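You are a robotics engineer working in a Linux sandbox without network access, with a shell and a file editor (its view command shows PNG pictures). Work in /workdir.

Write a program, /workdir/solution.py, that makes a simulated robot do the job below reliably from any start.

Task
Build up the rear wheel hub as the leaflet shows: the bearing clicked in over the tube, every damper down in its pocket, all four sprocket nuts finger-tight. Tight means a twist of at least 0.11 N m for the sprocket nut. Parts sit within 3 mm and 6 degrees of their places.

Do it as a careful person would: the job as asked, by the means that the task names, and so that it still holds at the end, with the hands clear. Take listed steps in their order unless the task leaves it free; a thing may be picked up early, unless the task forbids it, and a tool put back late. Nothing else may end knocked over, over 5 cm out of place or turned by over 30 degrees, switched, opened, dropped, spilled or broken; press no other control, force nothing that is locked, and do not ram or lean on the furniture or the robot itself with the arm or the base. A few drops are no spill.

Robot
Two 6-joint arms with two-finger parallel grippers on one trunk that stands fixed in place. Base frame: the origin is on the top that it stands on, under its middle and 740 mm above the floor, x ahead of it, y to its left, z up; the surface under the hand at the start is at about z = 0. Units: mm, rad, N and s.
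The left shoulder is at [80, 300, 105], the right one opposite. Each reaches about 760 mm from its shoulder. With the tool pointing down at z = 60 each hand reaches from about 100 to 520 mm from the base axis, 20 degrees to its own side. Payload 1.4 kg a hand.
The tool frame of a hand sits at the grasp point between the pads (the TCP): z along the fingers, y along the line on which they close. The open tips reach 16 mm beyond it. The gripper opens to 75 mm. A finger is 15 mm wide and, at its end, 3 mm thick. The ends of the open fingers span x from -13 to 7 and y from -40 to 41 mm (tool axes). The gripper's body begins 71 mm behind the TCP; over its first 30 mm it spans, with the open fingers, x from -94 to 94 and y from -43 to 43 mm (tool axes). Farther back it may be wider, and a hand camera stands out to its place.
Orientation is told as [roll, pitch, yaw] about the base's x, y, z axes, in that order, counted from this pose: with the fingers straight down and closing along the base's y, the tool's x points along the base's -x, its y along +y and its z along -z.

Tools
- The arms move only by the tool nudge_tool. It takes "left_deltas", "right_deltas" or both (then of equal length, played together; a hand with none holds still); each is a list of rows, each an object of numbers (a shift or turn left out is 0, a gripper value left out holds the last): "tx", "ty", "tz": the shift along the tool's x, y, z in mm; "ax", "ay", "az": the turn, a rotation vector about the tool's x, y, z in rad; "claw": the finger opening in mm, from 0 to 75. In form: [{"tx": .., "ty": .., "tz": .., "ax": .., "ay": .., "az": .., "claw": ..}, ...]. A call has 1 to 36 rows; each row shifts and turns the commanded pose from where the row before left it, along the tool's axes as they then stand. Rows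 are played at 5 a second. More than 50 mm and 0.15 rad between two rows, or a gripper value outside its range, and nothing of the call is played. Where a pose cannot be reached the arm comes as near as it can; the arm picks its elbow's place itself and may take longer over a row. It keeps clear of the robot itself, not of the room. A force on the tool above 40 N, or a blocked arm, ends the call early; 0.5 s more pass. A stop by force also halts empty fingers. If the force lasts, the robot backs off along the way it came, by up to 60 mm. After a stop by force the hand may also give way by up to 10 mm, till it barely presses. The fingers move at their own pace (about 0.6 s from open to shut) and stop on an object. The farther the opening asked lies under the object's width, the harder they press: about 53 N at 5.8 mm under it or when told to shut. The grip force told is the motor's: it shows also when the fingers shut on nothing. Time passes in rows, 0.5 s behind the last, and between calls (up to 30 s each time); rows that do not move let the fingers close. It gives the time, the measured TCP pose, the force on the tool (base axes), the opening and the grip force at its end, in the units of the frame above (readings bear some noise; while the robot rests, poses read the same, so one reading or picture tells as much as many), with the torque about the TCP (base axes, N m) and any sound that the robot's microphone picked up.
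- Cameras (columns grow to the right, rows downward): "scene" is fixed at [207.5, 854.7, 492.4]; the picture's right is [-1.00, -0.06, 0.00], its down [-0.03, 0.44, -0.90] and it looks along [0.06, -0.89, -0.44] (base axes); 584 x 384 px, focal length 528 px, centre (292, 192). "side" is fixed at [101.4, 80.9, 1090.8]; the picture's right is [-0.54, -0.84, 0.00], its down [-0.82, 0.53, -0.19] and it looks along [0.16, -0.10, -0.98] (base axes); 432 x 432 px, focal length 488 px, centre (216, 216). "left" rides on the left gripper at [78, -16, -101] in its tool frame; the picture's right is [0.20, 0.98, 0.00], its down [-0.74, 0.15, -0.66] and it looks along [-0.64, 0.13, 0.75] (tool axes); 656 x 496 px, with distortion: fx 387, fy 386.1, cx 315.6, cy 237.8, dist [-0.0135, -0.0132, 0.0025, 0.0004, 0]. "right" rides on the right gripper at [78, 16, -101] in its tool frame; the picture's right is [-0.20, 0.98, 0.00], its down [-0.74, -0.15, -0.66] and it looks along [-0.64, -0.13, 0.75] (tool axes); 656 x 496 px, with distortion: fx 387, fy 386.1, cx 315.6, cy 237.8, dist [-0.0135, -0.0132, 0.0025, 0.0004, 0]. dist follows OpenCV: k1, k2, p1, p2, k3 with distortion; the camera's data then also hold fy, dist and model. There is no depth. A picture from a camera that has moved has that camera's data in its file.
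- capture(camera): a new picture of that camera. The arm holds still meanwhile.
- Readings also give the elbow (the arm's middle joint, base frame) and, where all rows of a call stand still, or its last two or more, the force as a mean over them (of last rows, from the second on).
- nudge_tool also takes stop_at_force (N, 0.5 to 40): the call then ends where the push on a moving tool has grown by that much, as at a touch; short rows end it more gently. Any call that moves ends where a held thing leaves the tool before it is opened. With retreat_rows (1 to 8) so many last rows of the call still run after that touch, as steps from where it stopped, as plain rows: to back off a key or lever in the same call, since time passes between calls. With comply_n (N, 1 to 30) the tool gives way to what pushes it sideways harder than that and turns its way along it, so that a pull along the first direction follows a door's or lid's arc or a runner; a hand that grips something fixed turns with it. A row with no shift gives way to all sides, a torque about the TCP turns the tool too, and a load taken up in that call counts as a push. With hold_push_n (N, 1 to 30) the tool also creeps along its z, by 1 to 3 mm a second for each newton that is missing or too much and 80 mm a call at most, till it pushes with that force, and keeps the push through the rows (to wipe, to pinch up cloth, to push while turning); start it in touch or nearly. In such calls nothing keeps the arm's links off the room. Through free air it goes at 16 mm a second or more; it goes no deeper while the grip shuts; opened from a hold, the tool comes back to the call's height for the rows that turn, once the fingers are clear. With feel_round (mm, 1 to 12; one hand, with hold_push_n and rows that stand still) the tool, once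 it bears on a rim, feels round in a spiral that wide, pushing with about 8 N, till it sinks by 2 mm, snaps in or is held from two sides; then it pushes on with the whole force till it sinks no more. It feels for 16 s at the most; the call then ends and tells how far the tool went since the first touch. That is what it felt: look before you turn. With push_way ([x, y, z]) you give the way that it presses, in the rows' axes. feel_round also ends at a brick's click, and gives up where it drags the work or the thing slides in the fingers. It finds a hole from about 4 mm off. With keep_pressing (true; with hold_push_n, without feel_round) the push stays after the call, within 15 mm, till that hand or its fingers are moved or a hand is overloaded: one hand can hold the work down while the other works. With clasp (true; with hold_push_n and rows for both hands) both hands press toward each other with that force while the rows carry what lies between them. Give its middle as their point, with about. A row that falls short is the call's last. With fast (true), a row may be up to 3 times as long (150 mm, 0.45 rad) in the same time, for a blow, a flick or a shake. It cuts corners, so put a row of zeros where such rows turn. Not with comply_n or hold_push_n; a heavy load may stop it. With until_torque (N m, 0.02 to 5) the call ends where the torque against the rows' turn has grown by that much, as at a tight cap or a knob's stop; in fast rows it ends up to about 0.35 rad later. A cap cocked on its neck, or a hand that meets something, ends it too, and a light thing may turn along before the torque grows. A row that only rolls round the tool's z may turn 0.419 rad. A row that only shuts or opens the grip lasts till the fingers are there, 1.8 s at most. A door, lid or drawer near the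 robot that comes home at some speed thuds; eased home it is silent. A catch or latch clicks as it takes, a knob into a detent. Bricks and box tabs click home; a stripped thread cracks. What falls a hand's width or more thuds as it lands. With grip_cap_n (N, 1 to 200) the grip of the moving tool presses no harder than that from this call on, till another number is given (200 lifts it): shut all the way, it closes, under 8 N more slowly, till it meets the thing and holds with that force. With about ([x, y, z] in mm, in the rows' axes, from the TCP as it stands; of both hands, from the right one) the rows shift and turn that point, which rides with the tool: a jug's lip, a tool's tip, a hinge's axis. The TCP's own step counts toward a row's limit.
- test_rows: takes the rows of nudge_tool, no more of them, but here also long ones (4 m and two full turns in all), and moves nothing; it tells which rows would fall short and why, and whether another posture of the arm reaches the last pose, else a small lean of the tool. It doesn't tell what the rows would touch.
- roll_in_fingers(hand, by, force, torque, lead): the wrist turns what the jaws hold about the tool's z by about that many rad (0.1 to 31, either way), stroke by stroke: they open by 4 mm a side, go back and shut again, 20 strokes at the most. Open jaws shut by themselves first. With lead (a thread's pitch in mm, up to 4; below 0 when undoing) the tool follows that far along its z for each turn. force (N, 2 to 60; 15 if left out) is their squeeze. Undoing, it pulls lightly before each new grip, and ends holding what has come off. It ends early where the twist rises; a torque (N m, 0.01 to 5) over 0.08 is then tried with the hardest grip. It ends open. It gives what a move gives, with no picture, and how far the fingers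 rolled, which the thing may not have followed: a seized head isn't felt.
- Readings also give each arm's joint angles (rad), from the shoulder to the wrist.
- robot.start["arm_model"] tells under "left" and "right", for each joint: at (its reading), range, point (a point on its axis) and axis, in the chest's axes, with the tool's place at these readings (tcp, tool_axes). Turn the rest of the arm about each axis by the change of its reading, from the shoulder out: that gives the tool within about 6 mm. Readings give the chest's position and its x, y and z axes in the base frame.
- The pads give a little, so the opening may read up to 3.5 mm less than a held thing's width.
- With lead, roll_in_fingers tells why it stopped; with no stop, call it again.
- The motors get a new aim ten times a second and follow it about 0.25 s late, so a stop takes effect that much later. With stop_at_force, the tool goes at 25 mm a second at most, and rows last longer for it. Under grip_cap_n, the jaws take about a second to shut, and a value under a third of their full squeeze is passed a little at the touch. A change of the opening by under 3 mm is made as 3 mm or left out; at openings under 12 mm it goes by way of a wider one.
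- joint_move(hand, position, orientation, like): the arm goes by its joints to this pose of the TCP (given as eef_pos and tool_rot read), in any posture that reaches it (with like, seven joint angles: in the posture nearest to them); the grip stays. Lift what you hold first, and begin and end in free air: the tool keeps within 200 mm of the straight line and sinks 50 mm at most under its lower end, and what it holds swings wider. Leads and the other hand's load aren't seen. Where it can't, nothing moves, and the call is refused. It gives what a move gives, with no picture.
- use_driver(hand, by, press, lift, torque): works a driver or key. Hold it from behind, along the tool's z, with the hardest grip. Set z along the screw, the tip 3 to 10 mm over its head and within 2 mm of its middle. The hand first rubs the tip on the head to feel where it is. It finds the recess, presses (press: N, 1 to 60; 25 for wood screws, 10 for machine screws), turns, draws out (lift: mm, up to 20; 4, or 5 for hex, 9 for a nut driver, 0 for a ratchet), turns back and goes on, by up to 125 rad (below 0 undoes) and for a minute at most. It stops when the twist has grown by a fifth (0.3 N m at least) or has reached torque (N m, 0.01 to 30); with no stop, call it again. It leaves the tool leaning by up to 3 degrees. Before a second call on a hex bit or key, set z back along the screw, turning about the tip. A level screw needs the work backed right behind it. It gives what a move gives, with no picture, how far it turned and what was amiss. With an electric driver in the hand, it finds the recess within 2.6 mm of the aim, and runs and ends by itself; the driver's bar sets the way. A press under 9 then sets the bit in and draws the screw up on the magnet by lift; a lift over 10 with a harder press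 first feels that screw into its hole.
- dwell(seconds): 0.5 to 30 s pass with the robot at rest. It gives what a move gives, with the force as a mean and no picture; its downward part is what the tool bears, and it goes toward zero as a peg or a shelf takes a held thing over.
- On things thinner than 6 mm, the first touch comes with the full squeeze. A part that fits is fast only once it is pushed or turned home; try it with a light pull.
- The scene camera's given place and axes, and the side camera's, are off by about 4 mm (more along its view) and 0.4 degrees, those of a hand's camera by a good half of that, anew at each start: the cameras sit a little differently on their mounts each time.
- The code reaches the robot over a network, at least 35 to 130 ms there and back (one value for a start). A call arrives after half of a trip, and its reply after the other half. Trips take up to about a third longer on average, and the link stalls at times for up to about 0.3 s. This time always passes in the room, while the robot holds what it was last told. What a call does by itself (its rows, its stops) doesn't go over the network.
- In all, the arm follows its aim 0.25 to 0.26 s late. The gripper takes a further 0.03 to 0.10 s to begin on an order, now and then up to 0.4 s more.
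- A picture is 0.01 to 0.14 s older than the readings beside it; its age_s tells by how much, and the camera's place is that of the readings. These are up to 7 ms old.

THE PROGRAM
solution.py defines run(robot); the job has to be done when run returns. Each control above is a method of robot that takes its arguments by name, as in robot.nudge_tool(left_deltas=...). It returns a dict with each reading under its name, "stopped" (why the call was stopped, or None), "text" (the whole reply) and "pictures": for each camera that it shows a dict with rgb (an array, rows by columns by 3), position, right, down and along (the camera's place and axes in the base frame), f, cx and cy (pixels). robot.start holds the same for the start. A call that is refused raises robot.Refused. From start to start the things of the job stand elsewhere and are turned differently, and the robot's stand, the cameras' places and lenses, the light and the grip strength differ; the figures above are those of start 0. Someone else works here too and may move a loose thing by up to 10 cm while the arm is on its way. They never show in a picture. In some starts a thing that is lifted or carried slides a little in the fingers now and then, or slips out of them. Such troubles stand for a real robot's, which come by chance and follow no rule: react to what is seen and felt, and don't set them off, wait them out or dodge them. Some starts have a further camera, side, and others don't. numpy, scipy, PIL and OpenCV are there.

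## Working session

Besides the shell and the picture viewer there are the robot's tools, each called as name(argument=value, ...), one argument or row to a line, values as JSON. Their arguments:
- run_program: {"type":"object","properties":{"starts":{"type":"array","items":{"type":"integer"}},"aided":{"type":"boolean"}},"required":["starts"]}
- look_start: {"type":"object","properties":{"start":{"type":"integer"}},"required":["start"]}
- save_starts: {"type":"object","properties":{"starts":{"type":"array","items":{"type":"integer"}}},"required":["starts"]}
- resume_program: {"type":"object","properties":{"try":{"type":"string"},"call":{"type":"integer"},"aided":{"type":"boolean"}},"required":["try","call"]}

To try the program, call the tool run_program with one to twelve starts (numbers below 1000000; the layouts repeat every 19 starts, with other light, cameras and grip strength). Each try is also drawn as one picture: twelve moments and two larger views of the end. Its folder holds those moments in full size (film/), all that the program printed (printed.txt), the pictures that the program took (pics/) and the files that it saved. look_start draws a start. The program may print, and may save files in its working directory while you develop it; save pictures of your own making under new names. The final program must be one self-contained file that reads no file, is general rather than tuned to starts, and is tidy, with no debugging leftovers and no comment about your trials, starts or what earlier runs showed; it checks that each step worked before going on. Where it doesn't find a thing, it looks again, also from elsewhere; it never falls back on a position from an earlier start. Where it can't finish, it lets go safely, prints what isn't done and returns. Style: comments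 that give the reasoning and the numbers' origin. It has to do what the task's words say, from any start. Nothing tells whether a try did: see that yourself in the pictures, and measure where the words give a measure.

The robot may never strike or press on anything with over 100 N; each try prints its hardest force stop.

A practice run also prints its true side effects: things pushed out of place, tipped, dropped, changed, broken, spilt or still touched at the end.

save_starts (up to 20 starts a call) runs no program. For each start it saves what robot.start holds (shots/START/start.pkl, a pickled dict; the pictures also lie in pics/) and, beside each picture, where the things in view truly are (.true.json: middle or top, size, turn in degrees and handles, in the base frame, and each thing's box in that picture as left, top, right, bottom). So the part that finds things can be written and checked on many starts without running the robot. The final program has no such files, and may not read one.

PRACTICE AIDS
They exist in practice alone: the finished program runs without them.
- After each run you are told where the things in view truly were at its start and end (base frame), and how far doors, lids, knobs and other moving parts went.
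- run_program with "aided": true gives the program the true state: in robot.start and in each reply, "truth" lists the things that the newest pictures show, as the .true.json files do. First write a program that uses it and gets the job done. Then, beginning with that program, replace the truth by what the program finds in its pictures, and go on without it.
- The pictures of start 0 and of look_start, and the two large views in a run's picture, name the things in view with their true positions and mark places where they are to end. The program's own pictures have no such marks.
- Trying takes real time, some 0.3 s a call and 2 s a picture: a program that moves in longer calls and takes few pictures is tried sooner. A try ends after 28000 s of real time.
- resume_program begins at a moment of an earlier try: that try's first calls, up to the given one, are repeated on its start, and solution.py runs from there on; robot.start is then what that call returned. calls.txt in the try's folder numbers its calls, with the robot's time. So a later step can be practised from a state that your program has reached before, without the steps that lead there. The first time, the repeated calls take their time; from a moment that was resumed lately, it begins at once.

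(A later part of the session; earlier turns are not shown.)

```bash
cd /workdir && sed -n 250,292p src/70_hands.py; cat dev/record.py; cat lib.py ds.py | head -150; cat lg.sh
```

```text
        view.behind(room.besides(*room.assembly[:room.assembly.index(base) + 1]))
        expected = shift(z=-flex) @ levelled(base.pose, base.level)
        give, shape, last = 0.003 + 0.008 * abs(flex), base.kind.shape, shift(z=-flex) @ base.pose
        # A carrier in the fingers hides nearly all of the hub; what little shows can't tell that it has gone.
        plain = len(view.edges_of(shape, last)) > 24
        for reach in (8, 24) if plain else (2,):
            start = slid(shape, last, view, reach, reach / 16 + 0.5)[1]
            fit = Fit(shape, start, [view], [give, give, 0.03, 3, 3, 0.7 + abs(flex)], (4, 3, 2, 2), expected)
            note("  base", base.kind.name, round(fit.share, 2), round(fit.count), difference(fit.pose, levelled(base.pose, base.level)) * [57, 57, 57, 1, 1, 1])
            note("view", view, Thing(base.kind, fit.pose))
            if fit.share > 0.5 and fit.count > 4:
                return fit.pose
        if plain:
            self.lose(base, "isn't where it was")
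        return last

    def see_base(self, view):
        self.room.move_assembly(self.fit_base(view))

    def see_seated(self, plan):
        """Finds a part in its seat: how far above home it stands, and its tilt. Both are None if it doesn't show."""
        part, seat, shape = plan.part, plan.seat, plan.part.kind.shape
        view = self.look_at(apply(self.room.base.pose @ plan.end, part.kind.middle * [1, 1, 0]))
        self.see_base(view)
        view.behind(self.room.besides(part))
        home = self.room.base.pose @ shift(z=-seat.depth) @ plan.end
        fit = likeliest(shape, list(shift(z=np.arange(0, seat.depth + 1, 2.5)) @ home), view, [0.02, 0.02, 0.03, 0.6, 0.6, 2])
        if fit.contrast < 0.6 or fit.share < 0.55:
            middle = apply(home, part.kind.middle)
            cocked = [slid(shape, shift(z=high) @ about(middle, turn(axis, tilt * DEG)) @ home, view, 8, 1.5)[1]
                      for high in (0.3 * seat.depth, 0.7 * seat.depth) for tilt in (8, 18) for axis in ring_points(1, 0, 8)]
            free = likeliest(shape, cocked, view, [0.1, 0.1, 0.05, 2, 2, 3])
            note("  cocked?", round(fit.share, 2), round(fit.score), round(fit.contrast, 2), "->", round(free.share, 2), round(free.score), round(free.contrast, 2))
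            fit = free if free.score > 1.3 * fit.score + 15 else fit
        high, tilt = (apply(fit.pose, part.kind.middle) - apply(home, part.kind.middle))[2], tilt_of(inverse(home) @ fit.pose)
        note("  seated", part.kind.name, round(fit.share, 2), round(fit.score), round(fit.contrast, 2), "high", float(high), "tilt", float(tilt / DEG), difference(fit.pose, home)[3:5])
        note("view", view, Thing(part.kind, fit.pose))
        if fit.contrast < 0.5:
            return None, None
        part.pose = fit.pose
        return high, tilt

    def nut_depth(self, plan, guess):


# ---- development only: records every call and reply
import pickle as _pickle, sys as _sys, time as _time, traceback as _traceback, io as _io, os as _os
_run = run
class _Recorder:
    def __init__(s, robot):
        s.robot, s.Refused, s.start = robot, robot.Refused, robot.start
        s.file = open('calls.pkl', 'wb'); s.n = 0; s.t0, s.troubles = _time.time(), 0; s.dump('start', {}, robot.start)
    def dump(s, name, kw, r):
        if isinstance(r, dict) and r.get('pictures'):
            r = dict(r, pictures={k: dict(p, rgb=cv2.imencode('.png', p['rgb'])[1]) for k, p in r['pictures'].items() if k in ('left', 'right')})
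        _pickle.dump((name, kw, r), s.file); s.file.flush()
    def __getattr__(s, name):
        def call(**kw):
            if _time.time() - s.t0 > 6000 or s.n > 1400 or s.troubles > 14: raise RuntimeError('watchdog')
            s.n += 1
            try: r = getattr(s.robot, name)(**kw)
            except s.Refused as e:
                s.dump(name, kw, 'REFUSED ' + str(e)); raise
            s.dump(name, kw, r)
            extra = [l for l in r['text'].split('\n') if l and not l.startswith(('left_', 'right_', 'chest', 'time_s', 'every row', 'left joints', 'right joints', 'stops so far'))]
            if extra and name not in ('capture',): note('    >', name, ' / '.join(extra)[:400])
            return r
        return call
class _P(_pickle.Pickler):
    def persistent_id(s, o):
        if isinstance(o, Kind): return ('kind', o.name)
        if isinstance(o, Seat): return ('seat', [k.name for k, v in SEATS.items() if v is o][0])
        if type(o).__name__ in ('_Recorder', 'Replay'): return ('robot', 0)
        if isinstance(o, type) and globals().get(o.__name__) is o and o.__module__ == Kind.__module__: return ('class', o.__name__)
        if isinstance(o, HandView):
            return ('view', o.arm.name, o.joints, o.finger_solids, dict(o.picture, rgb=cv2.imencode('.png', o.picture['rgb'])[1].tobytes()), id(o))
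def _save(job, name):
    with open(name + '.ck', 'wb') as f: _P(f).dump((_rec.n, job.__dict__))
    note('checkpoint', name)
def _load(path, robot, cls):
    views = {}
    class U(_pickle.Unpickler):
        def persistent_load(s, p):
            if p[0] == 'kind': return globals()[p[1].upper()]
            if p[0] == 'robot': return robot
            if p[0] == 'seat': return SEATS[globals()[p[1].upper()]]
            if p[0] == 'class': return globals()[p[1]]
            if p[5] not in views:
                v = HandView.__new__(HandView); pic = dict(p[4], rgb=cv2.imdecode(np.frombuffer(p[4]['rgb'], np.uint8), 1))
                View.__init__(v, pic, None); v.arm, v.joints, v.finger_solids, v.picture = p[1], p[2], p[3], pic; views[p[5]] = v
            return views[p[5]]
    n, d = U(open(path, 'rb')).load(); job = cls.__new__(cls); job.__dict__.update(d)
    if robot is not None: robot.n = n
    for a in job.arms: a.__dict__.setdefault('bias', np.zeros(3))
    job.planner.__dict__.setdefault('daring', 0.0)
    for v in views.values(): v.arm = [a for a in job.arms if a.name == v.arm][0]; v.behind([])
    return job
_shots = {}
def _view(view, *things):
    sc = 2; key = _rec.n
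    im = _shots.get(key)
    if im is None: _shots.clear(); im = _shots[key] = cv2.resize(view.rgb[:, :, ::-1], None, fx=sc, fy=sc, interpolation=cv2.INTER_CUBIC)
    for thing in things:
        E = carried(thing.pose, view.edges_of(thing.kind.shape, thing.pose))
        for u in (view.pixels(E[:, :3]) + .5) * sc - .5 if len(E) else []:
            cv2.circle(im, (int(u[0] * 16), int(u[1] * 16)), 14, (0, 0, 255) if thing.kind in RESTS else (0, 255, 0), -1, cv2.LINE_AA, 4)
    cv2.imwrite('o%04d.jpg' % key, im[:780][::-1, ::-1], [cv2.IMWRITE_JPEG_QUALITY, 80])
def run(robot):
    global note, _rec
    _rec = rec = _Recorder(robot); log = open('log.txt', 'w'); t0 = _time.time()
    np.set_printoptions(suppress=True, linewidth=250, precision=2, legacy='1.25')
    def note(*a):
        if str(a[0]) == 'view': return _view(*a[1:])
        if str(a[0]) == 'TROUBLE': rec.troubles += 1
        if str(a[0]) == 'save': rec.troubles = 0; return _save(*a[1:])
        print('[%d %ds]' % (rec.n, _time.time() - t0), *[round(x, 2) if isinstance(x, float) else x for x in a], file=log, flush=True)
    try: _run(rec)
    except Exception:
        note(_traceback.format_exc()); print(_traceback.format_exc()[-120:])
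    note('end')
# dev: loads all src parts into this namespace
import glob,pickle,json,time
for _f in sorted(glob.glob('/workdir/src/[1-9]*.py')): exec(compile(open(_f).read(),_f,'exec'))
np.set_printoptions(suppress=True,linewidth=200,precision=2)
from mont import mont
def tool_of(p,R):
    T=shift(*p); T[:3,:3]=R; return T
def dots(v,edges,sc=2,col=(0,255,0),im=None,gm=1):
    if im is None: im=cv2.resize((255*(v.rgb[:,:,::-1]/255)**gm).astype(np.uint8),None,fx=sc,fy=sc,interpolation=cv2.INTER_CUBIC)
    if len(edges):
      for u in (v.pixels(edges[:,:3])+.5)*sc-.5:
        if abs(u).max()<5000: cv2.circle(im,(int(round(u[0]*16)),int(round(u[1]*16))),12,col,-1,cv2.LINE_AA,4)
    return im
def overlay(v,shape,pose,sc=2,col=(0,255,0),im=None,gm=1): return dots(v,carried(pose,v.edges_of(shape,pose)),sc,col,im,gm)
def around(v,im,p,sc,half):
    u=(v.pixels(np.array(p,float))*sc).astype(int); h=int(half*sc); b=cv2.copyMakeBorder(im,3000,3000,3000,3000,0) if (u<h).any() or u[0]+h>im.shape[1] or u[1]+h>im.shape[0] else None
    if b is not None: u=np.clip(u,-2000,3000)+3000; im=b
    return im[u[1]-h:u[1]+h,u[0]-h:u[0]+h].copy()
def shape_ba(make,g0,items,spread,reaches,gsd):
    """items: list of [views, pose, expected]; refines shared shape parameters g and poses"""
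    g=np.array(g0,float); P6=np.diag(np.array(spread,float)**-2.)
    for reach in reaches:
        H=np.diag(np.array(gsd,float)**-2.); b=H@(g-g0); keep=[]; shares=[]
        for it in items:
            views,pose,exp=it[:3]; A=P6.copy(); bx=P6@difference(pose,exp); B=np.zeros((6,len(g)))
            for v in views:
                full=make(g,v); eye=apply(inverse(pose),place(v.pose)); E=v.edges_of(full,pose)
                if len(E)<3: continue
                d=np.linalg.norm(E[:,None,:3]-full.edges[None,:,:3],axis=2) if len(full.inner)==0 else np.linalg.norm(E[:,None,:3]-np.vstack([full.edges,full.inner])[None,:,:3],axis=2)
                idx=d.argmin(1); ok=d.min(1)<1e-6; E=E[ok]; idx=idx[ok]
                px,n,found=v.match(carried(pose,E),reach); f=Fit.__new__(Fit); f.pose=pose
                e,J=f.linearised(v,E[found,:3],px[found],n[found]); w=1/(1+(e/max(.5,reach/4))**2); shares.append(np.exp(-e**2).sum()/len(E))
                Jg=[]
                for j in range(len(g)):
                    s2=make(g+np.eye(len(g))[j]*.01,v); Jg.append((f.linearised(v,np.vstack([s2.edges,s2.inner])[idx][found,:3],px[found],n[found])[0]-e)/.01)
                Jg=np.array(Jg).T; A+=J.T@(J*w[:,None]); bx+=J.T@(w*e); B+=J.T@(Jg*w[:,None]); H+=Jg.T@(Jg*w[:,None]); b+=Jg.T@(w*e)
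            Ai=np.linalg.inv(A); H-=B.T@Ai@B; b-=B.T@Ai@bx; keep.append((Ai,B,bx))
        dg=-np.linalg.solve(H,b); g=g+dg
        for it,(Ai,B,bx) in zip(items,keep): it[1]=moved(it[1],-Ai@(bx+B@dg))
    print('share',np.mean(shares).round(2),np.min(shares).round(2),g)
    return g
def load_calls(folder):
    out=[]; f=open(f'/workdir/runs/{folder}/calls.pkl','rb')
    while True:
        try: n,kw,r=pickle.load(f)
        except EOFError: return out
        if isinstance(r,dict) and r.get('pictures'):
            for p in r['pictures'].values(): p['rgb']=cv2.imdecode(p['rgb'],1)
        out.append((n,kw,r))
class EndOfReplay(BaseException): pass
class Replay:
    """plays back a recorded run; strict=False ignores differing arguments"""
    class Refused(Exception): pass
    def __init__(s,folder,strict=False):
        s.calls=load_calls(folder); s.start=s.calls[0][2]; s.n=0; s.strict=strict
    def __getattr__(s,name):
        def call(**kw):
            if s.n+1>=len(s.calls) or s.calls[s.n+1][0]!=name: raise EndOfReplay(s.n)
            s.n+=1; r=s.calls[s.n][2]
            if isinstance(r,str): raise s.Refused(r)
            return r
        return call
def survey_views(folder):
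    R=Replay(folder); arms={k:Arm(R,k) for k in ('left','right')}; views=[]; truth={}
    for n,kw,r in R.calls:
        for t in (r.get('truth') or []) if isinstance(r,dict) else []: truth[(t['name'],tuple(t['centre']))]=t
        if n=='capture':
            a=arms[kw['camera']]; R.calls[R.n+1:R.n+1]=[]; p=r['pictures'][a.name]
            a.joints=backward(a.side,camera_pose(p)@inverse(a.mount)); views.append(HandView(a,p))
    return R,list(arms.values()),views,list(truth.values())
def note(*a): print(*a)
NAMES={'black rubber damper':'damper','sprocket nut':'nut','long distance tube':'tube','sprocket carrier':'carrier','gold sprocket':'sprocket','short black axle collar':'collar','orange wheel bearing':'bearing','rear wheel hub':'hub','hub parts board':'board'}
def calibrated(s):
    R,arms,views,truth=survey_views(f'007_start{s}')
    A,P=pickle.load(open(f'/workdir/runs/007_start{s}/cal.pkl','rb'))
    for a,(e,f) in zip(arms,A): a.errors,a.fingers=e,f
    L={k:Thing(k,P[k.name]) for k in (BOARD,HUB,CARRIER,SPROCKET)}
    b=[t for t in truth if 'board' in t['name']][0]['centre']; W=L[BOARD].pose@shift(-b[0],-b[1],0)
    T=[(NAMES[t['name']],apply(W,t['centre']),t) for t in truth if NAMES.get(t['name']) in ('damper','nut','tube','collar','bearing')]
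    for v in views: v.behind([L[HUB],L[CARRIER],L[SPROCKET]])
    return arms,views,L,T,W
def bench_for(s):
    """room with the parts found in a recorded survey (cached)"""
    import os
    arms,views,L,T,W=calibrated(s); board=L[BOARD]; room=Room()
    room.things+=[board,L[HUB],L[CARRIER],L[SPROCKET],find_leaflet(views,board)]
    f=f'/workdir/runs/007_start{s}/parts.pkl'
    if not os.path.exists(f):
        F=find_parts(views,views,board,L[HUB].pose,room.besides(board),[TUBE,BEARING,COLLAR]+[DAMPER,NUT]*4)
        pickle.dump([(p.kind.name,p.pose) for p in F],open(f,'wb'))
    K={k.name:k for k in RESTS}; parts=[Thing(K[n],p) for n,p in pickle.load(open(f,'rb'))]
    room.things+=parts; room.board,room.base,room.assembly=board,L[HUB],[L[HUB]]
    room.things.append(Thing(BARS,shift(*place(L[SPROCKET].pose)[:2],BOARD_TOP)))
    return arms,room,L,parts
_note=note
exec(open('/workdir/dev/record.py').read())
def ck(path,cls=None): return _load('/workdir/runs/'+path+'.ck',None,cls or Job)
def recorded(folder,want=lambda d:True):
    """(record, View) for the views that collect.py stored"""
    C=load_calls(folder); D=pickle.load(open(f'/workdir/runs/{folder}/views.pkl','rb')); K={k.name:k for k in (*RESTS,HUB,CARRIER,SPROCKET,WHEEL,BOARD,BARS,LEAFLET,STAND)}
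    for d in D:
        if want(d):
            v=View(C[d['n']][2]['pictures'][d['arm']],d['cam'],[(finger_solids(d['opening']),d['tool'])]); v.tool=d['tool']; d['K']=K[d['kind']]; d['things']=[Thing(K[n],p) for n,p in d['others']]
            yield d,v
# dev: perception data set from recorded runs
from lib import *
import lib, re, os
from tr import truth as layout_truth
RUNS=['007_start%d'%s for s in (23,24,25,26,27,29,31,34,35,37)]+['035_start%d'%s for s in (38,41,47,49)]+['036_start%d'%s for s in (42,44,48,56,57)]
KN={k.name:k for k in RESTS}
class Run:
    def __init__(s,name):
        s.name=name; s.start=int(name.split('start')[1]); s.R=R=Replay(name); s.arms={k:Arm(R,k) for k in ('left','right')}
        f=f'/workdir/runs/{name}/cal2.pkl'
        if not os.path.exists(f):
            if name.startswith('007'):
                arms,views,L,T,W=calibrated(s.start); lf=find_leaflet(views,L[BOARD]); L[LEAFLET]=lf; arms={a.name:a for a in arms}
            else:
                job=ck(name+'/survey'); arms={a.name:a for a in job.arms}; L={t.kind:t for t in job.room.things}
            pickle.dump(({k:(a.errors,a.fingers) for k,a in arms.items()},{k.name:L[k].pose for k in (BOARD,HUB,CARRIER,SPROCKET,LEAFLET) if L.get(k)}),open(f,'wb'))
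        A,P=pickle.load(open(f,'rb'))
        for k,a in s.arms.items(): a.errors,a.fingers=A[k]
        s.L={k:Thing(k,P[k.name]) for k in (BOARD,HUB,CARRIER,SPROCKET,LEAFLET) if k.name in P}
        s.board=s.L[BOARD]; tr=layout_truth(s.start%19); b=[t for t in tr if 'board' in t['name']][0]['centre']; W=s.board.pose@shift(-b[0],-b[1],0)
        s.T=[(KN[NAMES[t['name']]],apply(W,t['centre']),t['tilt']) for t in tr if NAMES.get(t['name']) in KN]
        s.room=room=Room(); room.furnish(s.L)
        s.caps=[n for n,c in enumerate(R.calls) if c[0]=='capture']
        lg=f'/workdir/runs/{name}/log.txt'; s.log=open(lg).read().split('\n') if os.path.exists(lg) else []
    def view(s,n):
        name,kw,r=s.R.calls[n]; a=s.arms[kw['camera']]; p=r['pictures'][a.name]
        a.opening=next((c[2][a.name+'_gripper_width'] for c in s.R.calls[n::-1] if isinstance(c[2],dict) and a.name+'_gripper_width' in c[2]))
        a.joints=backward(a.side,camera_pose(p)@inverse(a.mount)); v=HandView(a,p); v.n=n; return v
    def survey(s): return [s.view(n) for n in s.caps[:14]]
    def lines(s,pat): return [(int(l[1:].split()[0]),l) for l in s.log if re.search(pat,l)]
    def nearest(s,p,kind=None):
        return min((t for t in s.T if kind is None or t[0] is kind),key=lambda t:np.linalg.norm(t[1]-p))
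def crop(v,things,point,half=40,size=240,label='',gm=0.75):
    px=v.pixels(np.array(point,float)); sc=size/(2*half*v.focal[0]/np.linalg.norm(place(v.pose)-point))
    M=np.array([[sc,0,size/2-sc*px[0]],[0,sc,size/2-sc*px[1]]]); im=cv2.warpAffine((255*(v.rgb[:,:,::-1]/255)**gm).astype(np.uint8),M,(size,size),flags=cv2.INTER_CUBIC)
    for t in things:
        E=carried(t.pose,v.edges_of(t.kind.shape,t.pose))
        for u in (v.pixels(E[:,:3])@M[:,:2].T+M[:,2]) if len(E) else []: cv2.circle(im,(int(u[0]*16),int(u[1]*16)),10,(0,0,255),-1,cv2.LINE_AA,4)
    im=np.ascontiguousarray(im[::-1,::-1])
    for i,l in enumerate(label.split('\n')): cv2.putText(im,l,(2,11+12*i),0,.38,(0,255,255),1,cv2.LINE_AA)
    return im
def sheet(ims,cols=6,out='/workdir/v/a.png'):
    ims=list(ims); ims+=[ims[0]*0]*(-len(ims)%cols); cv2.imwrite(out,np.vstack([np.hstack(ims[i:i+cols]) for i in range(0,len(ims),cols)]))
def quiet(): lib.note=lambda *a: None
#!/bin/bash
# lg.sh RUN from to [exclude-regex]: log lines by call number
awk -v a=$2 -v b=$3 '{n=substr($1,2)+0} n>=a && n<=b' /workdir/runs/$1/log.txt | grep -v "nudge_tool stops so far: [0-9]*, the hardest at [0-9]* N$" | grep -v "${4:-XXXX}" | sed 's/  */ /g' | cut -c1-${W:-190}
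```

```bash
cd /workdir && cat src/20_vision.py
```

```text
# ---------------------------------------------------------------- solids and edges

class Solid:
    """A convex solid, held as the planes of its corners' hull."""

    def __init__(self, corners):
        self.corners = np.asarray(corners, float)
        planes = np.unique(ConvexHull(self.corners).equations.round(4), axis=0)
        self.normals, self.offsets = planes[:, :3], planes[:, 3]
        self.middle = (self.corners.min(0) + self.corners.max(0)) / 2
        self.radius = np.linalg.norm(self.corners - self.middle, axis=1).max()

    def distance(self, points):
        """Signed, and too small rather than too large near the solid's edges."""
        return (points @ self.normals.T + self.offsets).max(-1)

    def crossed(self, eye, points, grown=0.0, beyond=False):
        """Whether the sight line to each point (or on beyond it) passes through the solid."""
        start = self.normals @ eye + self.offsets - grown
        rate = (points - eye) @ self.normals.T
        along = -start / np.where(np.abs(rate) < 1e-9, 1e-9, rate)
        enters = np.where(rate < 0, along, 0).max(-1)
        leaves = np.where(rate >= 0, along, np.inf).min(-1)
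        return enters < (leaves if beyond else np.minimum(leaves, 1))


class Slab(Solid):
    """The board, which hides what lies on the table close behind it, but nothing that stands on it."""

    def crossed(self, eye, points, grown=0.0, beyond=False):
        return super().crossed(eye, points) & (points[..., 2] < BOARD_TOP - 2.5) & (not beyond)


class Ring:
    """A round wall about the z axis. It serves as a Solid does, for eyes that look down on it."""

    def __init__(self, inner, outer, bottom, top):
        self.inner, self.outer, self.bottom, self.top = inner, outer, bottom, top
        self.corners = np.vstack([ring_points(outer, z, 24) for z in (bottom, top)])
        self.middle, self.radius = np.array([0, 0, (bottom + top) / 2]), np.hypot(outer, (top - bottom) / 2)

    def distance(self, points):
        radius, z = np.linalg.norm(points[..., :2], axis=-1), points[..., 2]
        return np.maximum(np.maximum(self.inner - radius, radius - self.outer), np.maximum(self.bottom - z, z - self.top))

    def crossed(self, eye, points, grown=0.0, beyond=False):
        flat, down = (points - eye)[..., :2], np.minimum(points[..., 2] - eye[2], -1e-6)
        first, last = np.maximum((self.top + grown - eye[2]) / down, 0), (self.bottom - eye[2]) / down
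        last = last if beyond else np.minimum(last, 1)
        nearest = np.clip(-(flat @ eye[:2]) / ((flat ** 2).sum(-1) + 1e-9), first, last)
        radii = np.linalg.norm(eye[:2] + np.stack([first, last, nearest])[..., None] * flat, axis=-1)
        return (first < last) & (radii.max(0) > self.inner - grown) & (radii.min(0) < self.outer + grown)


class Plate:
    """A round plate with round holes (x, y, radius), for telling what it hides."""

    def __init__(self, radius, thickness, holes):
        self.radius, self.thickness, self.holes = radius, thickness, np.array(holes)
        self.middle = np.array([0, 0, thickness / 2])

    def crossed(self, eye, points, grown=0.0, beyond=False):
        rays = points - eye
        along = np.stack([(z - eye[2]) / np.minimum(rays[..., 2], -1e-6) for z in (0, self.thickness)])
        at = eye[:2] + along[..., None] * rays[..., :2]
        through = (np.linalg.norm(at[..., None, :] - self.holes[:, :2], axis=-1) < self.holes[:, 2] - grown).all(0).any(-1)
        return (np.linalg.norm(at, axis=-1) < self.radius + grown).any(0) & ~through & (beyond | (along[0] < 1.01))


def covers(solids, eye, points, grown=0.0, beyond=False):
    hit = np.zeros(points.shape[:-1], bool)
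    for solid in solids:
        hit |= solid.crossed(eye, points, grown, beyond)
    return hit


def ring_points(radius, z, count, phase=0.0):
    angles = phase + np.arange(count) * 2 * np.pi / count
    return np.stack([radius * np.cos(angles), radius * np.sin(angles), np.full(count, float(z))], 1)


def drum(radius, bottom, top, sides=20, centre=(0, 0)):
    return Solid(np.vstack([ring_points(radius, bottom, sides), ring_points(radius, top, sides)]) + [*centre[:2], 0])


def block(low, high):
    return Solid([[x, y, z] for x in (low[0], high[0]) for y in (low[1], high[1]) for z in (low[2], high[2])])


# An edge is an array of samples: point (3), tangent (3), the way to its brighter side (3, or zeros), and the
# contrast from which on it speaks for the thing. Bare ground gives about 0.2, a clear edge 0.8.

PLAIN, DIM = 0.4, 0.27


def circle(radius, z, count, brighter=0, centre=(0, 0)):
    """brighter: +1 if the outside is brighter, -1 if the inside is."""
    out = ring_points(1.0, 0, count, np.pi / count)
    return np.hstack([radius * out + [*centre[:2], z], np.cross(Z, out), brighter * out, np.full((count, 1), PLAIN)])


def line(start, end, count, brighter=(0, 0, 0)):
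    start, end = np.asarray(start, float), np.asarray(end, float)
    points = start + (end - start) * ((np.arange(count) + 0.5) / count)[:, None]
    return np.hstack([points, np.tile([*unit(end - start), *brighter, PLAIN], (count, 1))])


def outline(corners, spacing, closed=True):
    ends = list(corners[1:]) + ([corners[0]] if closed else [])
    return np.vstack([line(a, b, max(1, round(np.linalg.norm(np.subtract(b, a)) / spacing)))
                      for a, b in zip(corners, ends)])


def dim(edges):
    """Edges that show in some lights only, so that their lack tells little."""
    return np.c_[edges[:, :9], np.full(len(edges), DIM)]


def carried(pose, edges):
    return np.hstack([apply(pose, edges[:, :3]), edges[:, 3:6] @ pose[:3, :3].T, edges[:, 6:9] @ pose[:3, :3].T, edges[:, 9:]])


def fourfold(edges, phase=0.0):
    return np.vstack([carried(turn(Z, phase + k * np.pi / 2), edges) for k in range(4)])


class Shape:
    """What a thing looks like, in its own frame: its edges, and the solids that hide some of them.

    flank: radius, bottom and top of a round side, whose outline depends on the eye.
    dark:  the thing is black, so that only its outline shows, and that as a step up in brightness.
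    inner: edges of a dark thing that show none the less.
    """

    def __init__(self, edges, solids=(), flank=None, dark=False, inner=()):
        self.edges, self.solids, self.flank, self.dark = np.vstack(edges), list(solids), flank, dark
        self.inner = np.vstack(inner) if len(inner) else np.zeros((0, 10))
        self.round = np.abs((self.edges[:, :2] * self.edges[:, 3:5]).sum(1)).max() < 1e-6

    def seen_from(self, eye):
        edges = self.edges
        if self.flank and np.hypot(*eye[:2]) > 1.5 * self.flank[0]:
            radius, bottom, top = self.flank
            bearing, half = np.arctan2(eye[1], eye[0]), np.arccos(radius / np.hypot(*eye[:2]))
            feet = [radius * np.array([np.cos(a), np.sin(a)]) for a in (bearing - half, bearing + half)]
            count = int((top - bottom) / 2 * np.hypot(*eye[:2]) / np.linalg.norm(eye)) + 1
            edges = np.vstack([edges] + [line([*foot, bottom], [*foot, top], count) for foot in feet])
        if self.dark:
            across = unit(np.cross(edges[:, 3:6], edges[:, :3] - eye))
            left, right = (covers(self.solids, eye, edges[:, :3] + way * across, beyond=True) for way in (0.35, -0.35))
            edges = np.hstack([edges[:, :6], across * np.where(left, -1, 1)[:, None], edges[:, 9:]])[left != right]
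            return np.vstack([edges, self.inner[~covers(self.solids, eye, self.inner[:, :3], -0.15)]])
        return edges[~covers(self.solids, eye, edges[:, :3], -0.15)]


# ---------------------------------------------------------------- pictures

def camera_pose(picture):
    pose = shift(*picture["position"])
    pose[:3, :3] = Rotation.from_matrix(np.array([picture[k] for k in ("right", "down", "along")]).T).as_matrix()
    return pose


class View:
    """A picture, the pose of its camera, and what is known to stand in the way."""

    def __init__(self, picture, pose):
        self.rgb, self.pose = picture["rgb"], pose
        self.screens, self.balls, self.seams = [], np.zeros((0, 4)), np.zeros((0, 2, 3))
        self.focal = np.array([picture["f"], picture.get("fy", picture["f"])])
        self.centre = np.array([picture["cx"], picture["cy"]])
        self.distortion = np.array(picture.get("dist", np.zeros(5)), float)
        # The square root evens out the contrast of edges in light and in shade.
        self.develop(np.sqrt(self.rgb.astype(np.float32) / 255 + 0.01))

    def develop(self, tone):
        self.tone = cv2.GaussianBlur(tone, (0, 0), 0.8)
        self.slopes = [cv2.Sobel(self.tone, -1, *order) / 8 for order in ((1, 0), (0, 1))]
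        self.faint = max(0.006, 2.5 * float(np.median(np.linalg.norm(self.slopes[0][::4, ::4], axis=2))))

    def scale(self, point):
        """Pixels per mm."""
        return self.focal[0] / np.linalg.norm(point - place(self.pose))

    def coarse(self, thing):
        """The view at half its size if a thing looks large in it, so that a rough guess finds its edges."""
        if self.scale(thing.middle) * thing.kind.radius < 55:
            return self
        half = copy.copy(self)
        half.focal, half.centre = self.focal / 2, (self.centre - 0.5) / 2
        half.develop(cv2.resize(self.tone, None, fx=0.5, fy=0.5, interpolation=cv2.INTER_AREA))
        return half

    def pixels(self, points):
        local = apply(inverse(self.pose), points)
        x, y = np.moveaxis(np.clip(local[..., :2] / np.maximum(local[..., 2:], 1), -1.6, 1.6), -1, 0)
        k1, k2, p1, p2, k3 = self.distortion
        r2 = x * x + y * y
        radial = 1 + r2 * (k1 + r2 * (k2 + r2 * k3))
        bent = [x * radial + 2 * p1 * x * y + p2 * (r2 + 2 * x * x), y * radial + p1 * (r2 + 2 * y * y) + 2 * p2 * x * y]
        return np.stack(bent, -1) * self.focal + self.centre

    def rays(self, pixels):
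        matrix = np.array([[self.focal[0], 0, self.centre[0]], [0, self.focal[1], self.centre[1]], [0, 0, 1]])
        flat = cv2.undistortPoints(np.asarray(pixels, float).reshape(-1, 1, 2), matrix, self.distortion)[:, 0]
        return np.c_[flat, np.ones(len(flat))] @ self.pose[:3, :3].T

    def on_level(self, pixels, z):
        rays = self.rays(pixels)
        return place(self.pose) + rays * ((z - self.pose[2, 3]) / np.minimum(rays[:, 2], -1e-3))[:, None]

    def framed(self, pixels):
        # The gripper's body fills the picture's lowest fifth.
        height, width = self.tone.shape[:2]
        return (pixels > 3).all(-1) & (pixels[..., 0] < width - 4) & (pixels[..., 1] < 0.77 * height)

    def hide_behind(self, screens):
        """screens: what stands in the way, as (solids, pose) pairs."""
        eye = place(self.pose)
        self.screens = [(solid, inverse(pose)) for solids, pose in screens for solid in solids]
        self.balls = np.reshape([[*apply(pose, solid.middle) - eye, solid.radius] for solids, pose in screens for solid in solids], (-1, 4))

    def shows(self, points, grown=0.8):
        eye = place(self.pose)
        clear = self.framed(self.pixels(points)) & ((points - eye) @ self.pose[:3, 2] > 30)
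        if clear.any():
            # Only a solid whose ball reaches into the cone of these sight lines can hide any.
            rays, distances = unit(points[clear] - eye), np.linalg.norm(self.balls[:, :3], axis=1)
            axis, sizes = unit(rays.mean(0)), (self.balls[:, 3] + 2 * grown + 1) / distances
            aside = np.arccos(np.clip(self.balls[:, :3] @ axis / distances, -1, 1)) - np.arccos(min((rays @ axis).min(), 1))
            for k in np.flatnonzero((sizes > 1) | (aside < np.arcsin(np.minimum(sizes, 1)))):
                solid, back = self.screens[k]
                clear[clear] = ~solid.crossed(apply(back, eye), apply(back, points[clear]), grown)
        return clear

    def on_seams(self, edges):
        """Which edge samples run along a known straight edge in the picture, within 2.5 mm and 12 degrees."""
        rays, (starts, ends) = edges[:, :3] - place(self.pose), np.moveaxis(self.seams - place(self.pose), 1, 0)
        planes = unit(np.cross(starts, ends))
        between = (rays @ np.cross(planes, starts).T > 0) & (rays @ np.cross(ends, planes).T > 0)
        along = np.abs(unit(np.cross(rays, edges[:, 3:6])) @ planes.T) > np.cos(12 * DEG)
        return (between & along & (np.abs(rays @ planes.T) < 2.5)).any(1)

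    def sample(self, image, pixels):
        rows = pixels.reshape(-1, pixels.shape[-2], 2).astype(np.float32)
        return cv2.remap(image, rows, None, cv2.INTER_LINEAR).reshape(*pixels.shape[:-1], -1)

    def edges_of(self, shape, pose):
        """The shape's edge samples that this view should show, in the shape's frame."""
        edges = shape.seen_from(apply(inverse(pose), place(self.pose)))
        if not shape.dark and abs(pose[2, 2]) < 0.5:
            edges[:, 6:9] = 0  # a shiny bore is dark only while it stands upright
        return edges[self.shows(apply(pose, edges[:, :3]))]

    def trace(self, edges):
        """Pixels, normals and polarity (1: brighter along the normal, 0: not known) of edge samples."""
        pixels = self.pixels(edges[:, :3])
        normals = unit(self.pixels(edges[:, :3] + 0.1 * edges[:, 3:6]) - pixels)[:, ::-1] * [-1, 1]
        side = ((self.pixels(edges[:, :3] + 0.1 * edges[:, 6:9]) - pixels) * normals).sum(1)
        return pixels, normals * np.where(side < 0, -1, 1)[:, None], np.abs(side) > 1e-6

    def contrast(self, pixels, normals, polar):
        """The slope of the picture across each edge sample at several pixels: (samples, pixels)."""
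        slope = sum(self.sample(self.slopes[k], pixels) * normals[:, None, k:k + 1] for k in (0, 1))
        return np.linalg.norm(slope, axis=2) * (~polar[:, None] | (slope.sum(2) > 0))

    def match(self, edges, reach):
        """Seeks each sample's edge along its normal: (found pixels, normals, whether found)."""
        pixels, normals, polar = self.trace(edges)
        steps = np.arange(-reach - 1, reach + 1.01, 0.5)
        slope = self.contrast(pixels[:, None] + normals[:, None] * steps[:, None], normals, polar)
        peaks = (slope[:, 1:-1] >= slope[:, :-2]) & (slope[:, 1:-1] > slope[:, 2:])
        merit = np.sqrt(slope[:, 1:-1]) * peaks * np.exp(-(steps[1:-1] / reach) ** 2)
        best, rows = merit.argmax(1) + 1, np.arange(len(edges))
        before, top, after = (slope[rows, best + k] for k in (-1, 0, 1))
        offset = steps[best] + 0.25 * (before - after) / np.minimum(before - 2 * top + after, -1e-9)
        return pixels + normals * offset[:, None], normals, (merit.max(1) > 0) & (top > self.faint)

    @lru_cache(maxsize=4)
    def edge_maps(self):
        """The contrast at each pixel, from 0 to 255: for 16 ways to the brighter side, then for 8 with either side brighter."""
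        maps = np.zeros((24,) + self.tone.shape[:2], np.uint8)
        for k, (x, y, _) in enumerate(ring_points(1, 0, 16)[:8]):
            slope = cv2.addWeighted(self.slopes[0], x, self.slopes[1], y, 0)
            size, rising = np.sqrt(cv2.transform(slope * slope, np.ones((1, 3)))), cv2.transform(slope, np.ones((1, 3))) > 0
            maps[16 + k] = 255 * size / (size + 3 * self.faint)
            maps[k], maps[8 + k] = maps[16 + k] * rising, maps[16 + k] * ~rising
        return maps

    def slide(self, edges, reach, stride=1.0):
        """Slides the edges' picture over the view: (best mean contrast from 0 to 1, its shift in pixels)."""
        pixels, normals, polar = self.trace(edges)
        ways = np.rint(np.arctan2(normals[:, 1], normals[:, 0]) * 8 / np.pi).astype(int)
        steps, (height, width) = np.arange(-reach, reach + 0.01, stride), self.tone.shape[:2]
        columns, rows = (np.clip(np.rint(pixels[:, k, None] + steps), 0, end - 1).astype(np.int32) for k, end in enumerate((width, height)))
        rows += np.where(polar, ways % 16, 16 + ways % 8)[:, None].astype(np.int32) * height
        merit = self.edge_maps().take(rows[:, :, None] * width + columns[:, None]).mean(0) / 255
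        row, column = np.unravel_index(merit.argmax(), merit.shape)
        return merit.max(), steps[[column, row]]


class Fit:
    """A shape's pose refined until its edges lie on those of one or more views.

    spread: how far the pose may lie from expected, as a 6 x 6 covariance or as six deviations
    (turns about, then shifts along the world's axes). reaches: the search width of each round, in pixels.
    ties: gives further misfits of a pose, each in its own deviations.
    Afterwards share is the part of the expected edge samples that were found within a pixel.
    """

    def __init__(self, shape, pose, views, spread, reaches=(5, 3, 2, 2), expected=None, ties=None):
        spread = np.asarray(spread, float)
        prior = np.linalg.inv(spread) if spread.ndim == 2 else np.diag(spread ** -2.0)
        expected = pose if expected is None else expected
        self.shape, self.pose, self.share, self.count, self.information = shape, pose, 0.0, 0, np.zeros((6, 6))
        for reach in reaches:
            matches, wanted = [], 0
            for view in views:
                edges = view.edges_of(shape, self.pose)
                wanted += len(edges)
                if len(edges):
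                    pixels, normals, found = view.match(carried(self.pose, edges), reach)
                    matches.append((view, edges[found, :3], pixels[found], normals[found]))
            if sum(len(match[1]) for match in matches) < 6:
                self.share, self.count = 0.0, 0
                return
            for _ in range(3):
                errors, rates = map(np.concatenate, zip(*(self.linearised(*match) for match in matches)))
                # Cauchy weights. Neighbouring samples err alike, so each counts as good to 1 px only.
                weights = 1 / (1 + (errors / max(0.5, reach / 4)) ** 2)
                self.information = rates.T @ (rates * weights[:, None])
                pull = rates.T @ (weights * errors) + prior @ difference(self.pose, expected)
                stiffness = self.information + prior
                if ties:
                    misfits = ties(self.pose)
                    rates = np.array([ties(moved(self.pose, step)) - misfits for step in 1e-3 * np.eye(6)]) / 1e-3
                    pull, stiffness = pull + rates @ misfits, stiffness + rates @ rates.T
                self.pose = moved(self.pose, -np.linalg.solve(stiffness, pull))
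            if shape.round:
                self.pose = self.pose @ turn(Z, -yaw_of(inverse(expected) @ self.pose))
            self.count = float(np.exp(-errors ** 2).sum())
            self.share = self.count / wanted

    def linearised(self, view, points, pixels, normals):
        points = apply(self.pose, points)
        local = apply(inverse(view.pose), points)
        gain = normals * view.focal / local[:, 2:]
        rate = np.c_[gain, -(gain * local[:, :2]).sum(1) / local[:, 2]] @ view.pose[:3, :3].T
        return ((view.pixels(points) - pixels) * normals).sum(1), np.c_[np.cross(points - place(self.pose), rate), rate]


def slid(shape, pose, view, reach, stride=1.0, level=True):
    """The pose shifted to where the shape's edges suit the view best: (merit, pose).

    It is shifted along its own level, or else square to the line of sight.
    """
    edges = carried(pose, view.edges_of(shape, pose))
    if len(edges) < 8:
        return 0.0, pose
    merit, by = view.slide(edges, reach, stride)
    middle, eye = edges[:, :3].mean(0), place(view.pose)
    pixel = view.pixels(middle) + by
    there = view.on_level(pixel, middle[2])[0] if level else eye + unit(view.rays(pixel)[0]) * np.linalg.norm(middle - eye)
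    return merit, shift(*(there - middle)) @ pose
```

```bash
cd /workdir && ls runs | tail -30; for r in runs/038_* runs/039_*; do echo == $r; grep -a "turned \[\|pulled \[" $r/log.txt | sed 's/  */ /g' | cut -c1-100 | paste - - ; done; cat t31.py
```

```text
035_start47
035_start49
036_start42
036_start44
036_start48
036_start56
036_start57
037_start61
037_start63
037_start67
037_start75
038_start77
038_start80
038_start82
038_start83
038_start86
038_start94
039_start119
039_start120
039_start121
039_start124
039_start125
039_start126
039_start128
039_start129
039_start130
039_start132
X2.pkl
X3.pkl
damper_g.pkl
== runs/038_start77
[289 703s] turned [-0.27 0.06 -5.58] lag 3.36	[291 708s] pulled [-0.4 0.25 -5.15] lag -2.8
[354 1065s] turned [-1.27 0.33 -4.22] lag 4.23	[356 1072s] pulled [-1.57 0.08 -3.57] lag -2.45
[441 1562s] turned [ 1.4 0.16 -6.18] lag 5.02	[443 1569s] pulled [ 1.33 0.12 -6.02] lag -2.44
[533 2035s] turned [-0.2 -0.31 -6.67] lag 4.28	[535 2042s] pulled [-0.17 -0.29 -6.38] lag -2.48
== runs/038_start80
[341 903s] turned [ 0.98 0.36 -6.11] lag 3.44	[343 910s] pulled [ 0.79 0.41 -5.69] lag -2.26
[423 1406s] turned [-0.01 -0.21 -5.56] lag 4.22	[425 1411s] pulled [-0.07 0.01 -5.39] lag -3.19
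[510 1856s] turned [ 0.91 -0.04 -7.03] lag 3.83	[512 1863s] pulled [ 0.76 -0.16 -6.27] lag -2.51
[621 2438s] turned [ 1.17 1.83 -2.73] lag 4.53	[623 2444s] pulled [-1.16 1.87 0.98] lag -1.06
[627 2480s] turned [-0.37 2.39 -2.57] lag 5.07	[629 2486s] pulled [-2.31 1.34 1.24] lag -1.08
[633 2521s] turned [ 2.37 -0.55 -7.27] lag 1.08	[635 2529s] pulled [ 2.3 -0.44 -6.87] lag -1.98
== runs/038_start82
== runs/038_start83
[325 843s] turned [ 0.5 0.05 -5.9 ] lag 3.24	[327 851s] pulled [ 0.38 0.08 -5.75] lag -3.63
[410 1328s] turned [-0.55 1.02 -4.17] lag 3.81	[412 1337s] pulled [-0.7 1.2 -3.71] lag -2.38
[472 1672s] turned [ 0.93 0.75 -6.68] lag 3.26	[474 1679s] pulled [ 0.84 0.7 -6.53] lag -3.0
[541 2045s] turned [ 0.37 0.36 -5.21] lag 4.08	[543 2052s] pulled [ 0.29 0.73 -4.63] lag -2.5
== runs/038_start86
[294 723s] turned [-5.96 -0.51 -1.82] lag 4.63	[296 726s] pulled [ 0.13 -2.09 1.49] lag -1.26
[300 750s] turned [ 1.38 0.2 -7.09] lag 2.73	[302 757s] pulled [ 1.28 0.27 -6.92] lag -3.24
[381 1197s] turned [-0.17 0.24 -5.31] lag 3.86	[383 1203s] pulled [-0.62 0.33 -4.58] lag -2.51
[512 1722s] turned [ 0.62 0.17 -6.31] lag 3.86	[514 1729s] pulled [ 0.51 0.2 -6.05] lag -3.85
== runs/038_start94
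[356 994s] turned [ 0.54 -1.16 -6.14] lag 4.31	[358 1000s] pulled [ 0.13 -0.62 -5.4 ] lag -1.68
[434 1372s] turned [-0.29 0.04 -5.03] lag 4.47	[436 1380s] pulled [-0.5 -0.1 -4.83] lag -3.29
[511 1786s] turned [ 0.56 -0.2 -5.59] lag 4.43	[513 1793s] pulled [ 0.47 -0.3 -5.5 ] lag -3.21
[621 2497s] turned [ 5.73 -0.2 -4.55] lag 4.62	[623 2503s] pulled [ 2.78 1.55 -0.98] lag -1.15
[627 2538s] turned [ 3.98 -0.55 -4.8 ] lag 4.92	[629 2545s] pulled [ 0.87 0.54 -0.78] lag -0.92
[633 2578s] turned [ 3.62 0.25 -4.71] lag 4.73	[635 2585s] pulled [ 0.91 1.15 -1.96] lag -1.72
[639 2619s] turned [ 4.4 0.01 -4.73] lag 4.73	[641 2625s] pulled [ 0.44 1.54 -1.75] lag -1.45
[645 2657s] turned [ 4.45 0.32 -4.66] lag 4.63	[647 2663s] pulled [ 1.7 1.26 -1.33] lag -1.24
[651 2694s] turned [ 4.26 -0.08 -4.69] lag 4.78	[653 2700s] pulled [ 1.55 0.98 -1.21] lag -1.21
[657 2723s] turned [ 4. -0.29 -4.72] lag 4.29	[659 2728s] pulled [ 1.89 1.05 -2.33] lag -1.94
[663 2753s] turned [ 4.5 -0.39 -4.65] lag 4.46	[665 2758s] pulled [ 1.39 1.73 -2.67] lag -2.26
[669 2785s] turned [ 3.46 -0.36 -4.76] lag 4.5	[671 2791s] pulled [ 1.19 0.47 -2.92] lag -2.52
[675 2824s] turned [ 3.73 0.03 -4.76] lag 4.36	[677 2830s] pulled [ 1.64 1.12 -3.1 ] lag -2.63
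== runs/039_start119
[480 1331s] turned [-0.92 -0.49 -6.4 ] lag 4.05	[482 1338s] pulled [-0.97 -0.39 -6.24] lag -4.65
[546 1747s] turned [ 0.37 -6.94 -2.13] lag 4.16	[548 1754s] pulled [ 3.64 -1.8 4.01] lag -0.0
[556 1800s] turned [-1.42 -0.19 -3.71] lag 3.65	[558 1807s] pulled [-2.3 -0.83 -1.44] lag -1.5
== runs/039_start120
[294 842s] turned [ 0.93 -0.73 -6.9 ] lag 2.95	[296 847s] pulled [ 0.67 -0.48 -6.51] lag -3.23
[359 1191s] turned [ 0. 0.29 -5.97] lag 3.59	[361 1198s] pulled [-0.23 0.07 -5.49] lag -3.66
[431 1671s] turned [-0.3 0.31 -5.25] lag 4.31	[433 1677s] pulled [-0.5 0.56 -4.75] lag -3.59
[560 2184s] turned [ 2.22 0.26 -6.76] lag 3.77	[562 2191s] pulled [ 1.51 -0.08 -5.29] lag -1.74
== runs/039_start121
[342 977s] turned [-0.24 0.61 -5.63] lag 3.03	[344 984s] pulled [-0.31 0.59 -5.32] lag -3.9
[422 1562s] turned [-3.88 2.24 -2.67] lag 4.76	[424 1569s] pulled [-2.5 0.61 3.85] lag 0.36
[432 1627s] turned [-1.31 0.38 -5.03] lag 3.82	[434 1634s] pulled [-1.38 0.24 -4.7 ] lag -2.62
[499 2008s] turned [ 0.37 0.26 -5.68] lag 3.33	[501 2016s] pulled [ 0.38 0.24 -5.17] lag -2.47
[609 2605s] turned [-1.45 -0.01 -4.48] lag 4.2	[611 2614s] pulled [-1.68 -0.1 -4.18] lag -2.82
== runs/039_start124
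[375 1031s] turned [-5.82 -0.74 -2.76] lag 4.41	[377 1036s] pulled [ 0.85 -0.95 1.9 ] lag -1.29
[383 1078s] turned [-0.71 -0.25 -4.59] lag 4.13	[385 1084s] pulled [-0.86 -0.14 -3.86] lag -1.9
[444 1459s] turned [-0.48 -0.03 -5.27] lag 3.39	[446 1465s] pulled [-0.89 -0.02 -4.44] lag -2.49
[538 1914s] turned [-0.8 0.37 -4.85] lag 3.57	[540 1922s] pulled [-1.17 0.62 -4.11] lag -2.65
[644 2381s] turned [ 1.02 0.24 -7.36] lag 3.48	[646 2389s] pulled [ 0.85 0.17 -7.21] lag -2.98
== runs/039_start125
[383 1060s] turned [-0.18 -0.1 -5.58] lag 4.16	[385 1068s] pulled [-0.36 0.02 -5.22] lag -3.12
[447 1471s] turned [ 0.36 0.54 -6.02] lag 2.91	[449 1477s] pulled [ 0.26 0.42 -5.75] lag -4.18
[525 2002s] turned [ 1.84 -0.13 -6.47] lag 4.25	[527 2008s] pulled [ 0.3 -0.23 -4.53] lag -2.07
[964 3215s] turned [-4.7 2.32 -2.77] lag 5.28	[966 3220s] pulled [-1.94 0.19 3.97] lag 0.0
[974 3268s] turned [-0.61 0.11 -4.3 ] lag 4.19	[976 3274s] pulled [-0.79 0.25 -4.21] lag -3.34
== runs/039_start126
[303 867s] turned [ 0.26 0.3 -5.25] lag 3.78	[305 873s] pulled [-0. 0.27 -4.58] lag -2.39
[369 1265s] turned [ 0.1 0.72 -5.17] lag 4.47	[371 1273s] pulled [ 0.04 0.58 -5.11] lag -3.8
[443 1744s] turned [-0.51 0.72 -4.75] lag 3.94	[445 1752s] pulled [-0.94 1.11 -3.9 ] lag -2.49
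[536 2249s] turned [ 0.98 -0.85 -6.1 ] lag 3.8	[538 2257s] pulled [ 0.72 -0.71 -4.89] lag -1.55
== runs/039_start128
[371 1067s] turned [ 0.24 0.29 -6.07] lag 3.42	[373 1074s] pulled [-0.02 0.01 -5.49] lag -3.53
[449 1576s] turned [-0.28 0.4 -5.15] lag 4.31	[451 1583s] pulled [-0.29 0.46 -4.99] lag -3.22
[516 1945s] turned [-0.05 -0.06 -5.91] lag 3.74	[518 1954s] pulled [-0.57 -0.46 -4.68] lag -1.82
== runs/039_start129
[298 838s] turned [ 0.16 0.05 -5.85] lag 3.5	[300 845s] pulled [-0.22 -0.15 -4.94] lag -2.6
[359 1267s] turned [ 0.74 0.27 -6.62] lag 3.34	[361 1274s] pulled [ 0.64 0.18 -6.08] lag -2.59
[423 1653s] turned [-0.07 0. -5.04] lag 3.21	[425 1660s] pulled [-0.22 -0.06 -4.9 ] lag -4.4
[485 2019s] turned [-0.25 -0.28 -5.12] lag 3.88	[487 2026s] pulled [-0.42 -0.27 -4.91] lag -2.92
== runs/039_start130
[333 1004s] turned [-0.38 -0.02 -5.15] lag 4.15	[335 1013s] pulled [-0.57 -0.25 -4.69] lag -3.37
[397 1499s] turned [ 0.48 -0.01 -6.65] lag 3.64	[399 1506s] pulled [ 0.32 -0.13 -5.98] lag -2.73
[463 1931s] turned [-0.43 0.17 -4.74] lag 4.1	[465 1940s] pulled [-0.59 -0.03 -4.11] lag -3.46
[531 2409s] turned [ 0.54 -1.33 -6.42] lag 4.08	[533 2417s] pulled [ 0.53 -0.85 -5.9 ] lag -2.78
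== runs/039_start132
[334 983s] turned [ 0.27 -0.02 -5.14] lag 4.62	[336 990s] pulled [ 0.08 0.25 -4.86] lag -2.27
[399 1347s] turned [ 1.37 0.5 -6.44] lag 3.93	[401 1356s] pulled [ 1.19 0.32 -6.21] lag -3.52
[493 1844s] turned [ 1.12 -1.81 -6.71] lag 4.1	[495 1850s] pulled [ 0.77 -1.14 -6.04] lag -3.59
[580 2363s] turned [ 0.06 -0.35 -5.15] lag 4.11	[582 2370s] pulled [-0.01 -0.38 -5.03] lag -3.16
# lenient replay of a recorded run from a checkpoint, synced by captures
from ds import *
import sys,lib
cv2.setNumThreads(1)
class Lenient(Replay):
    def __getattr__(s,name):
        def call(**kw):
            if name=='test_rows': return {'text':'every row is in reach'}
            while s.n+1<len(s.calls) and s.calls[s.n+1][0]=='test_rows': s.n+=1
            if name=='capture':
                while s.n+1<len(s.calls) and s.calls[s.n+1][0]!='capture': s.n+=1
                if s.n+1>=len(s.calls) or s.calls[s.n+1][1]!=kw: raise EndOfReplay(s.n)
                s.n+=1; return s.calls[s.n][2]
            if s.n+1>=len(s.calls): raise EndOfReplay(s.n)
            if s.calls[s.n+1][0]=='nudge_tool': s.n+=1; return s.calls[s.n][2]
            return dict(next(c[2] for c in s.calls[s.n::-1] if c[0]=='nudge_tool'),stopped=None,text='')
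        return call
def job_at(name,ckname,R):
    job=lib._load(f'/workdir/runs/{name}/{ckname}.ck',R,Job); room=job.room
    if not isinstance(room.mat,Thing):
        room.mat=Thing(MAT,shift(*place(room.mat)[:2])@turn(Z,yaw_of(room.board.pose))); room.things+=[room.mat,Thing(SURROUNDINGS,room.board.pose)]
    return job
if __name__=='__main__':
  name=sys.argv[1]; R=Lenient(name)
  def note(*a):
    if str(a[0])=='view': return
    if str(a[0])=='TROUBLE': print(R.n,*a); raise EndOfReplay(R.n)
    print(R.n,*[round(x,2) if isinstance(x,float) else x for x in a],flush=True)
  lib.note=note; np.set_printoptions(legacy='1.25',precision=1)
  for c in sys.argv[2:]:
    if not os.path.exists(f'/workdir/runs/{name}/{c}.ck'): continue
    job=job_at(name,c,R)
    try: job.mount(job.to_do[0])
    except EndOfReplay as e: print('END',e)
```

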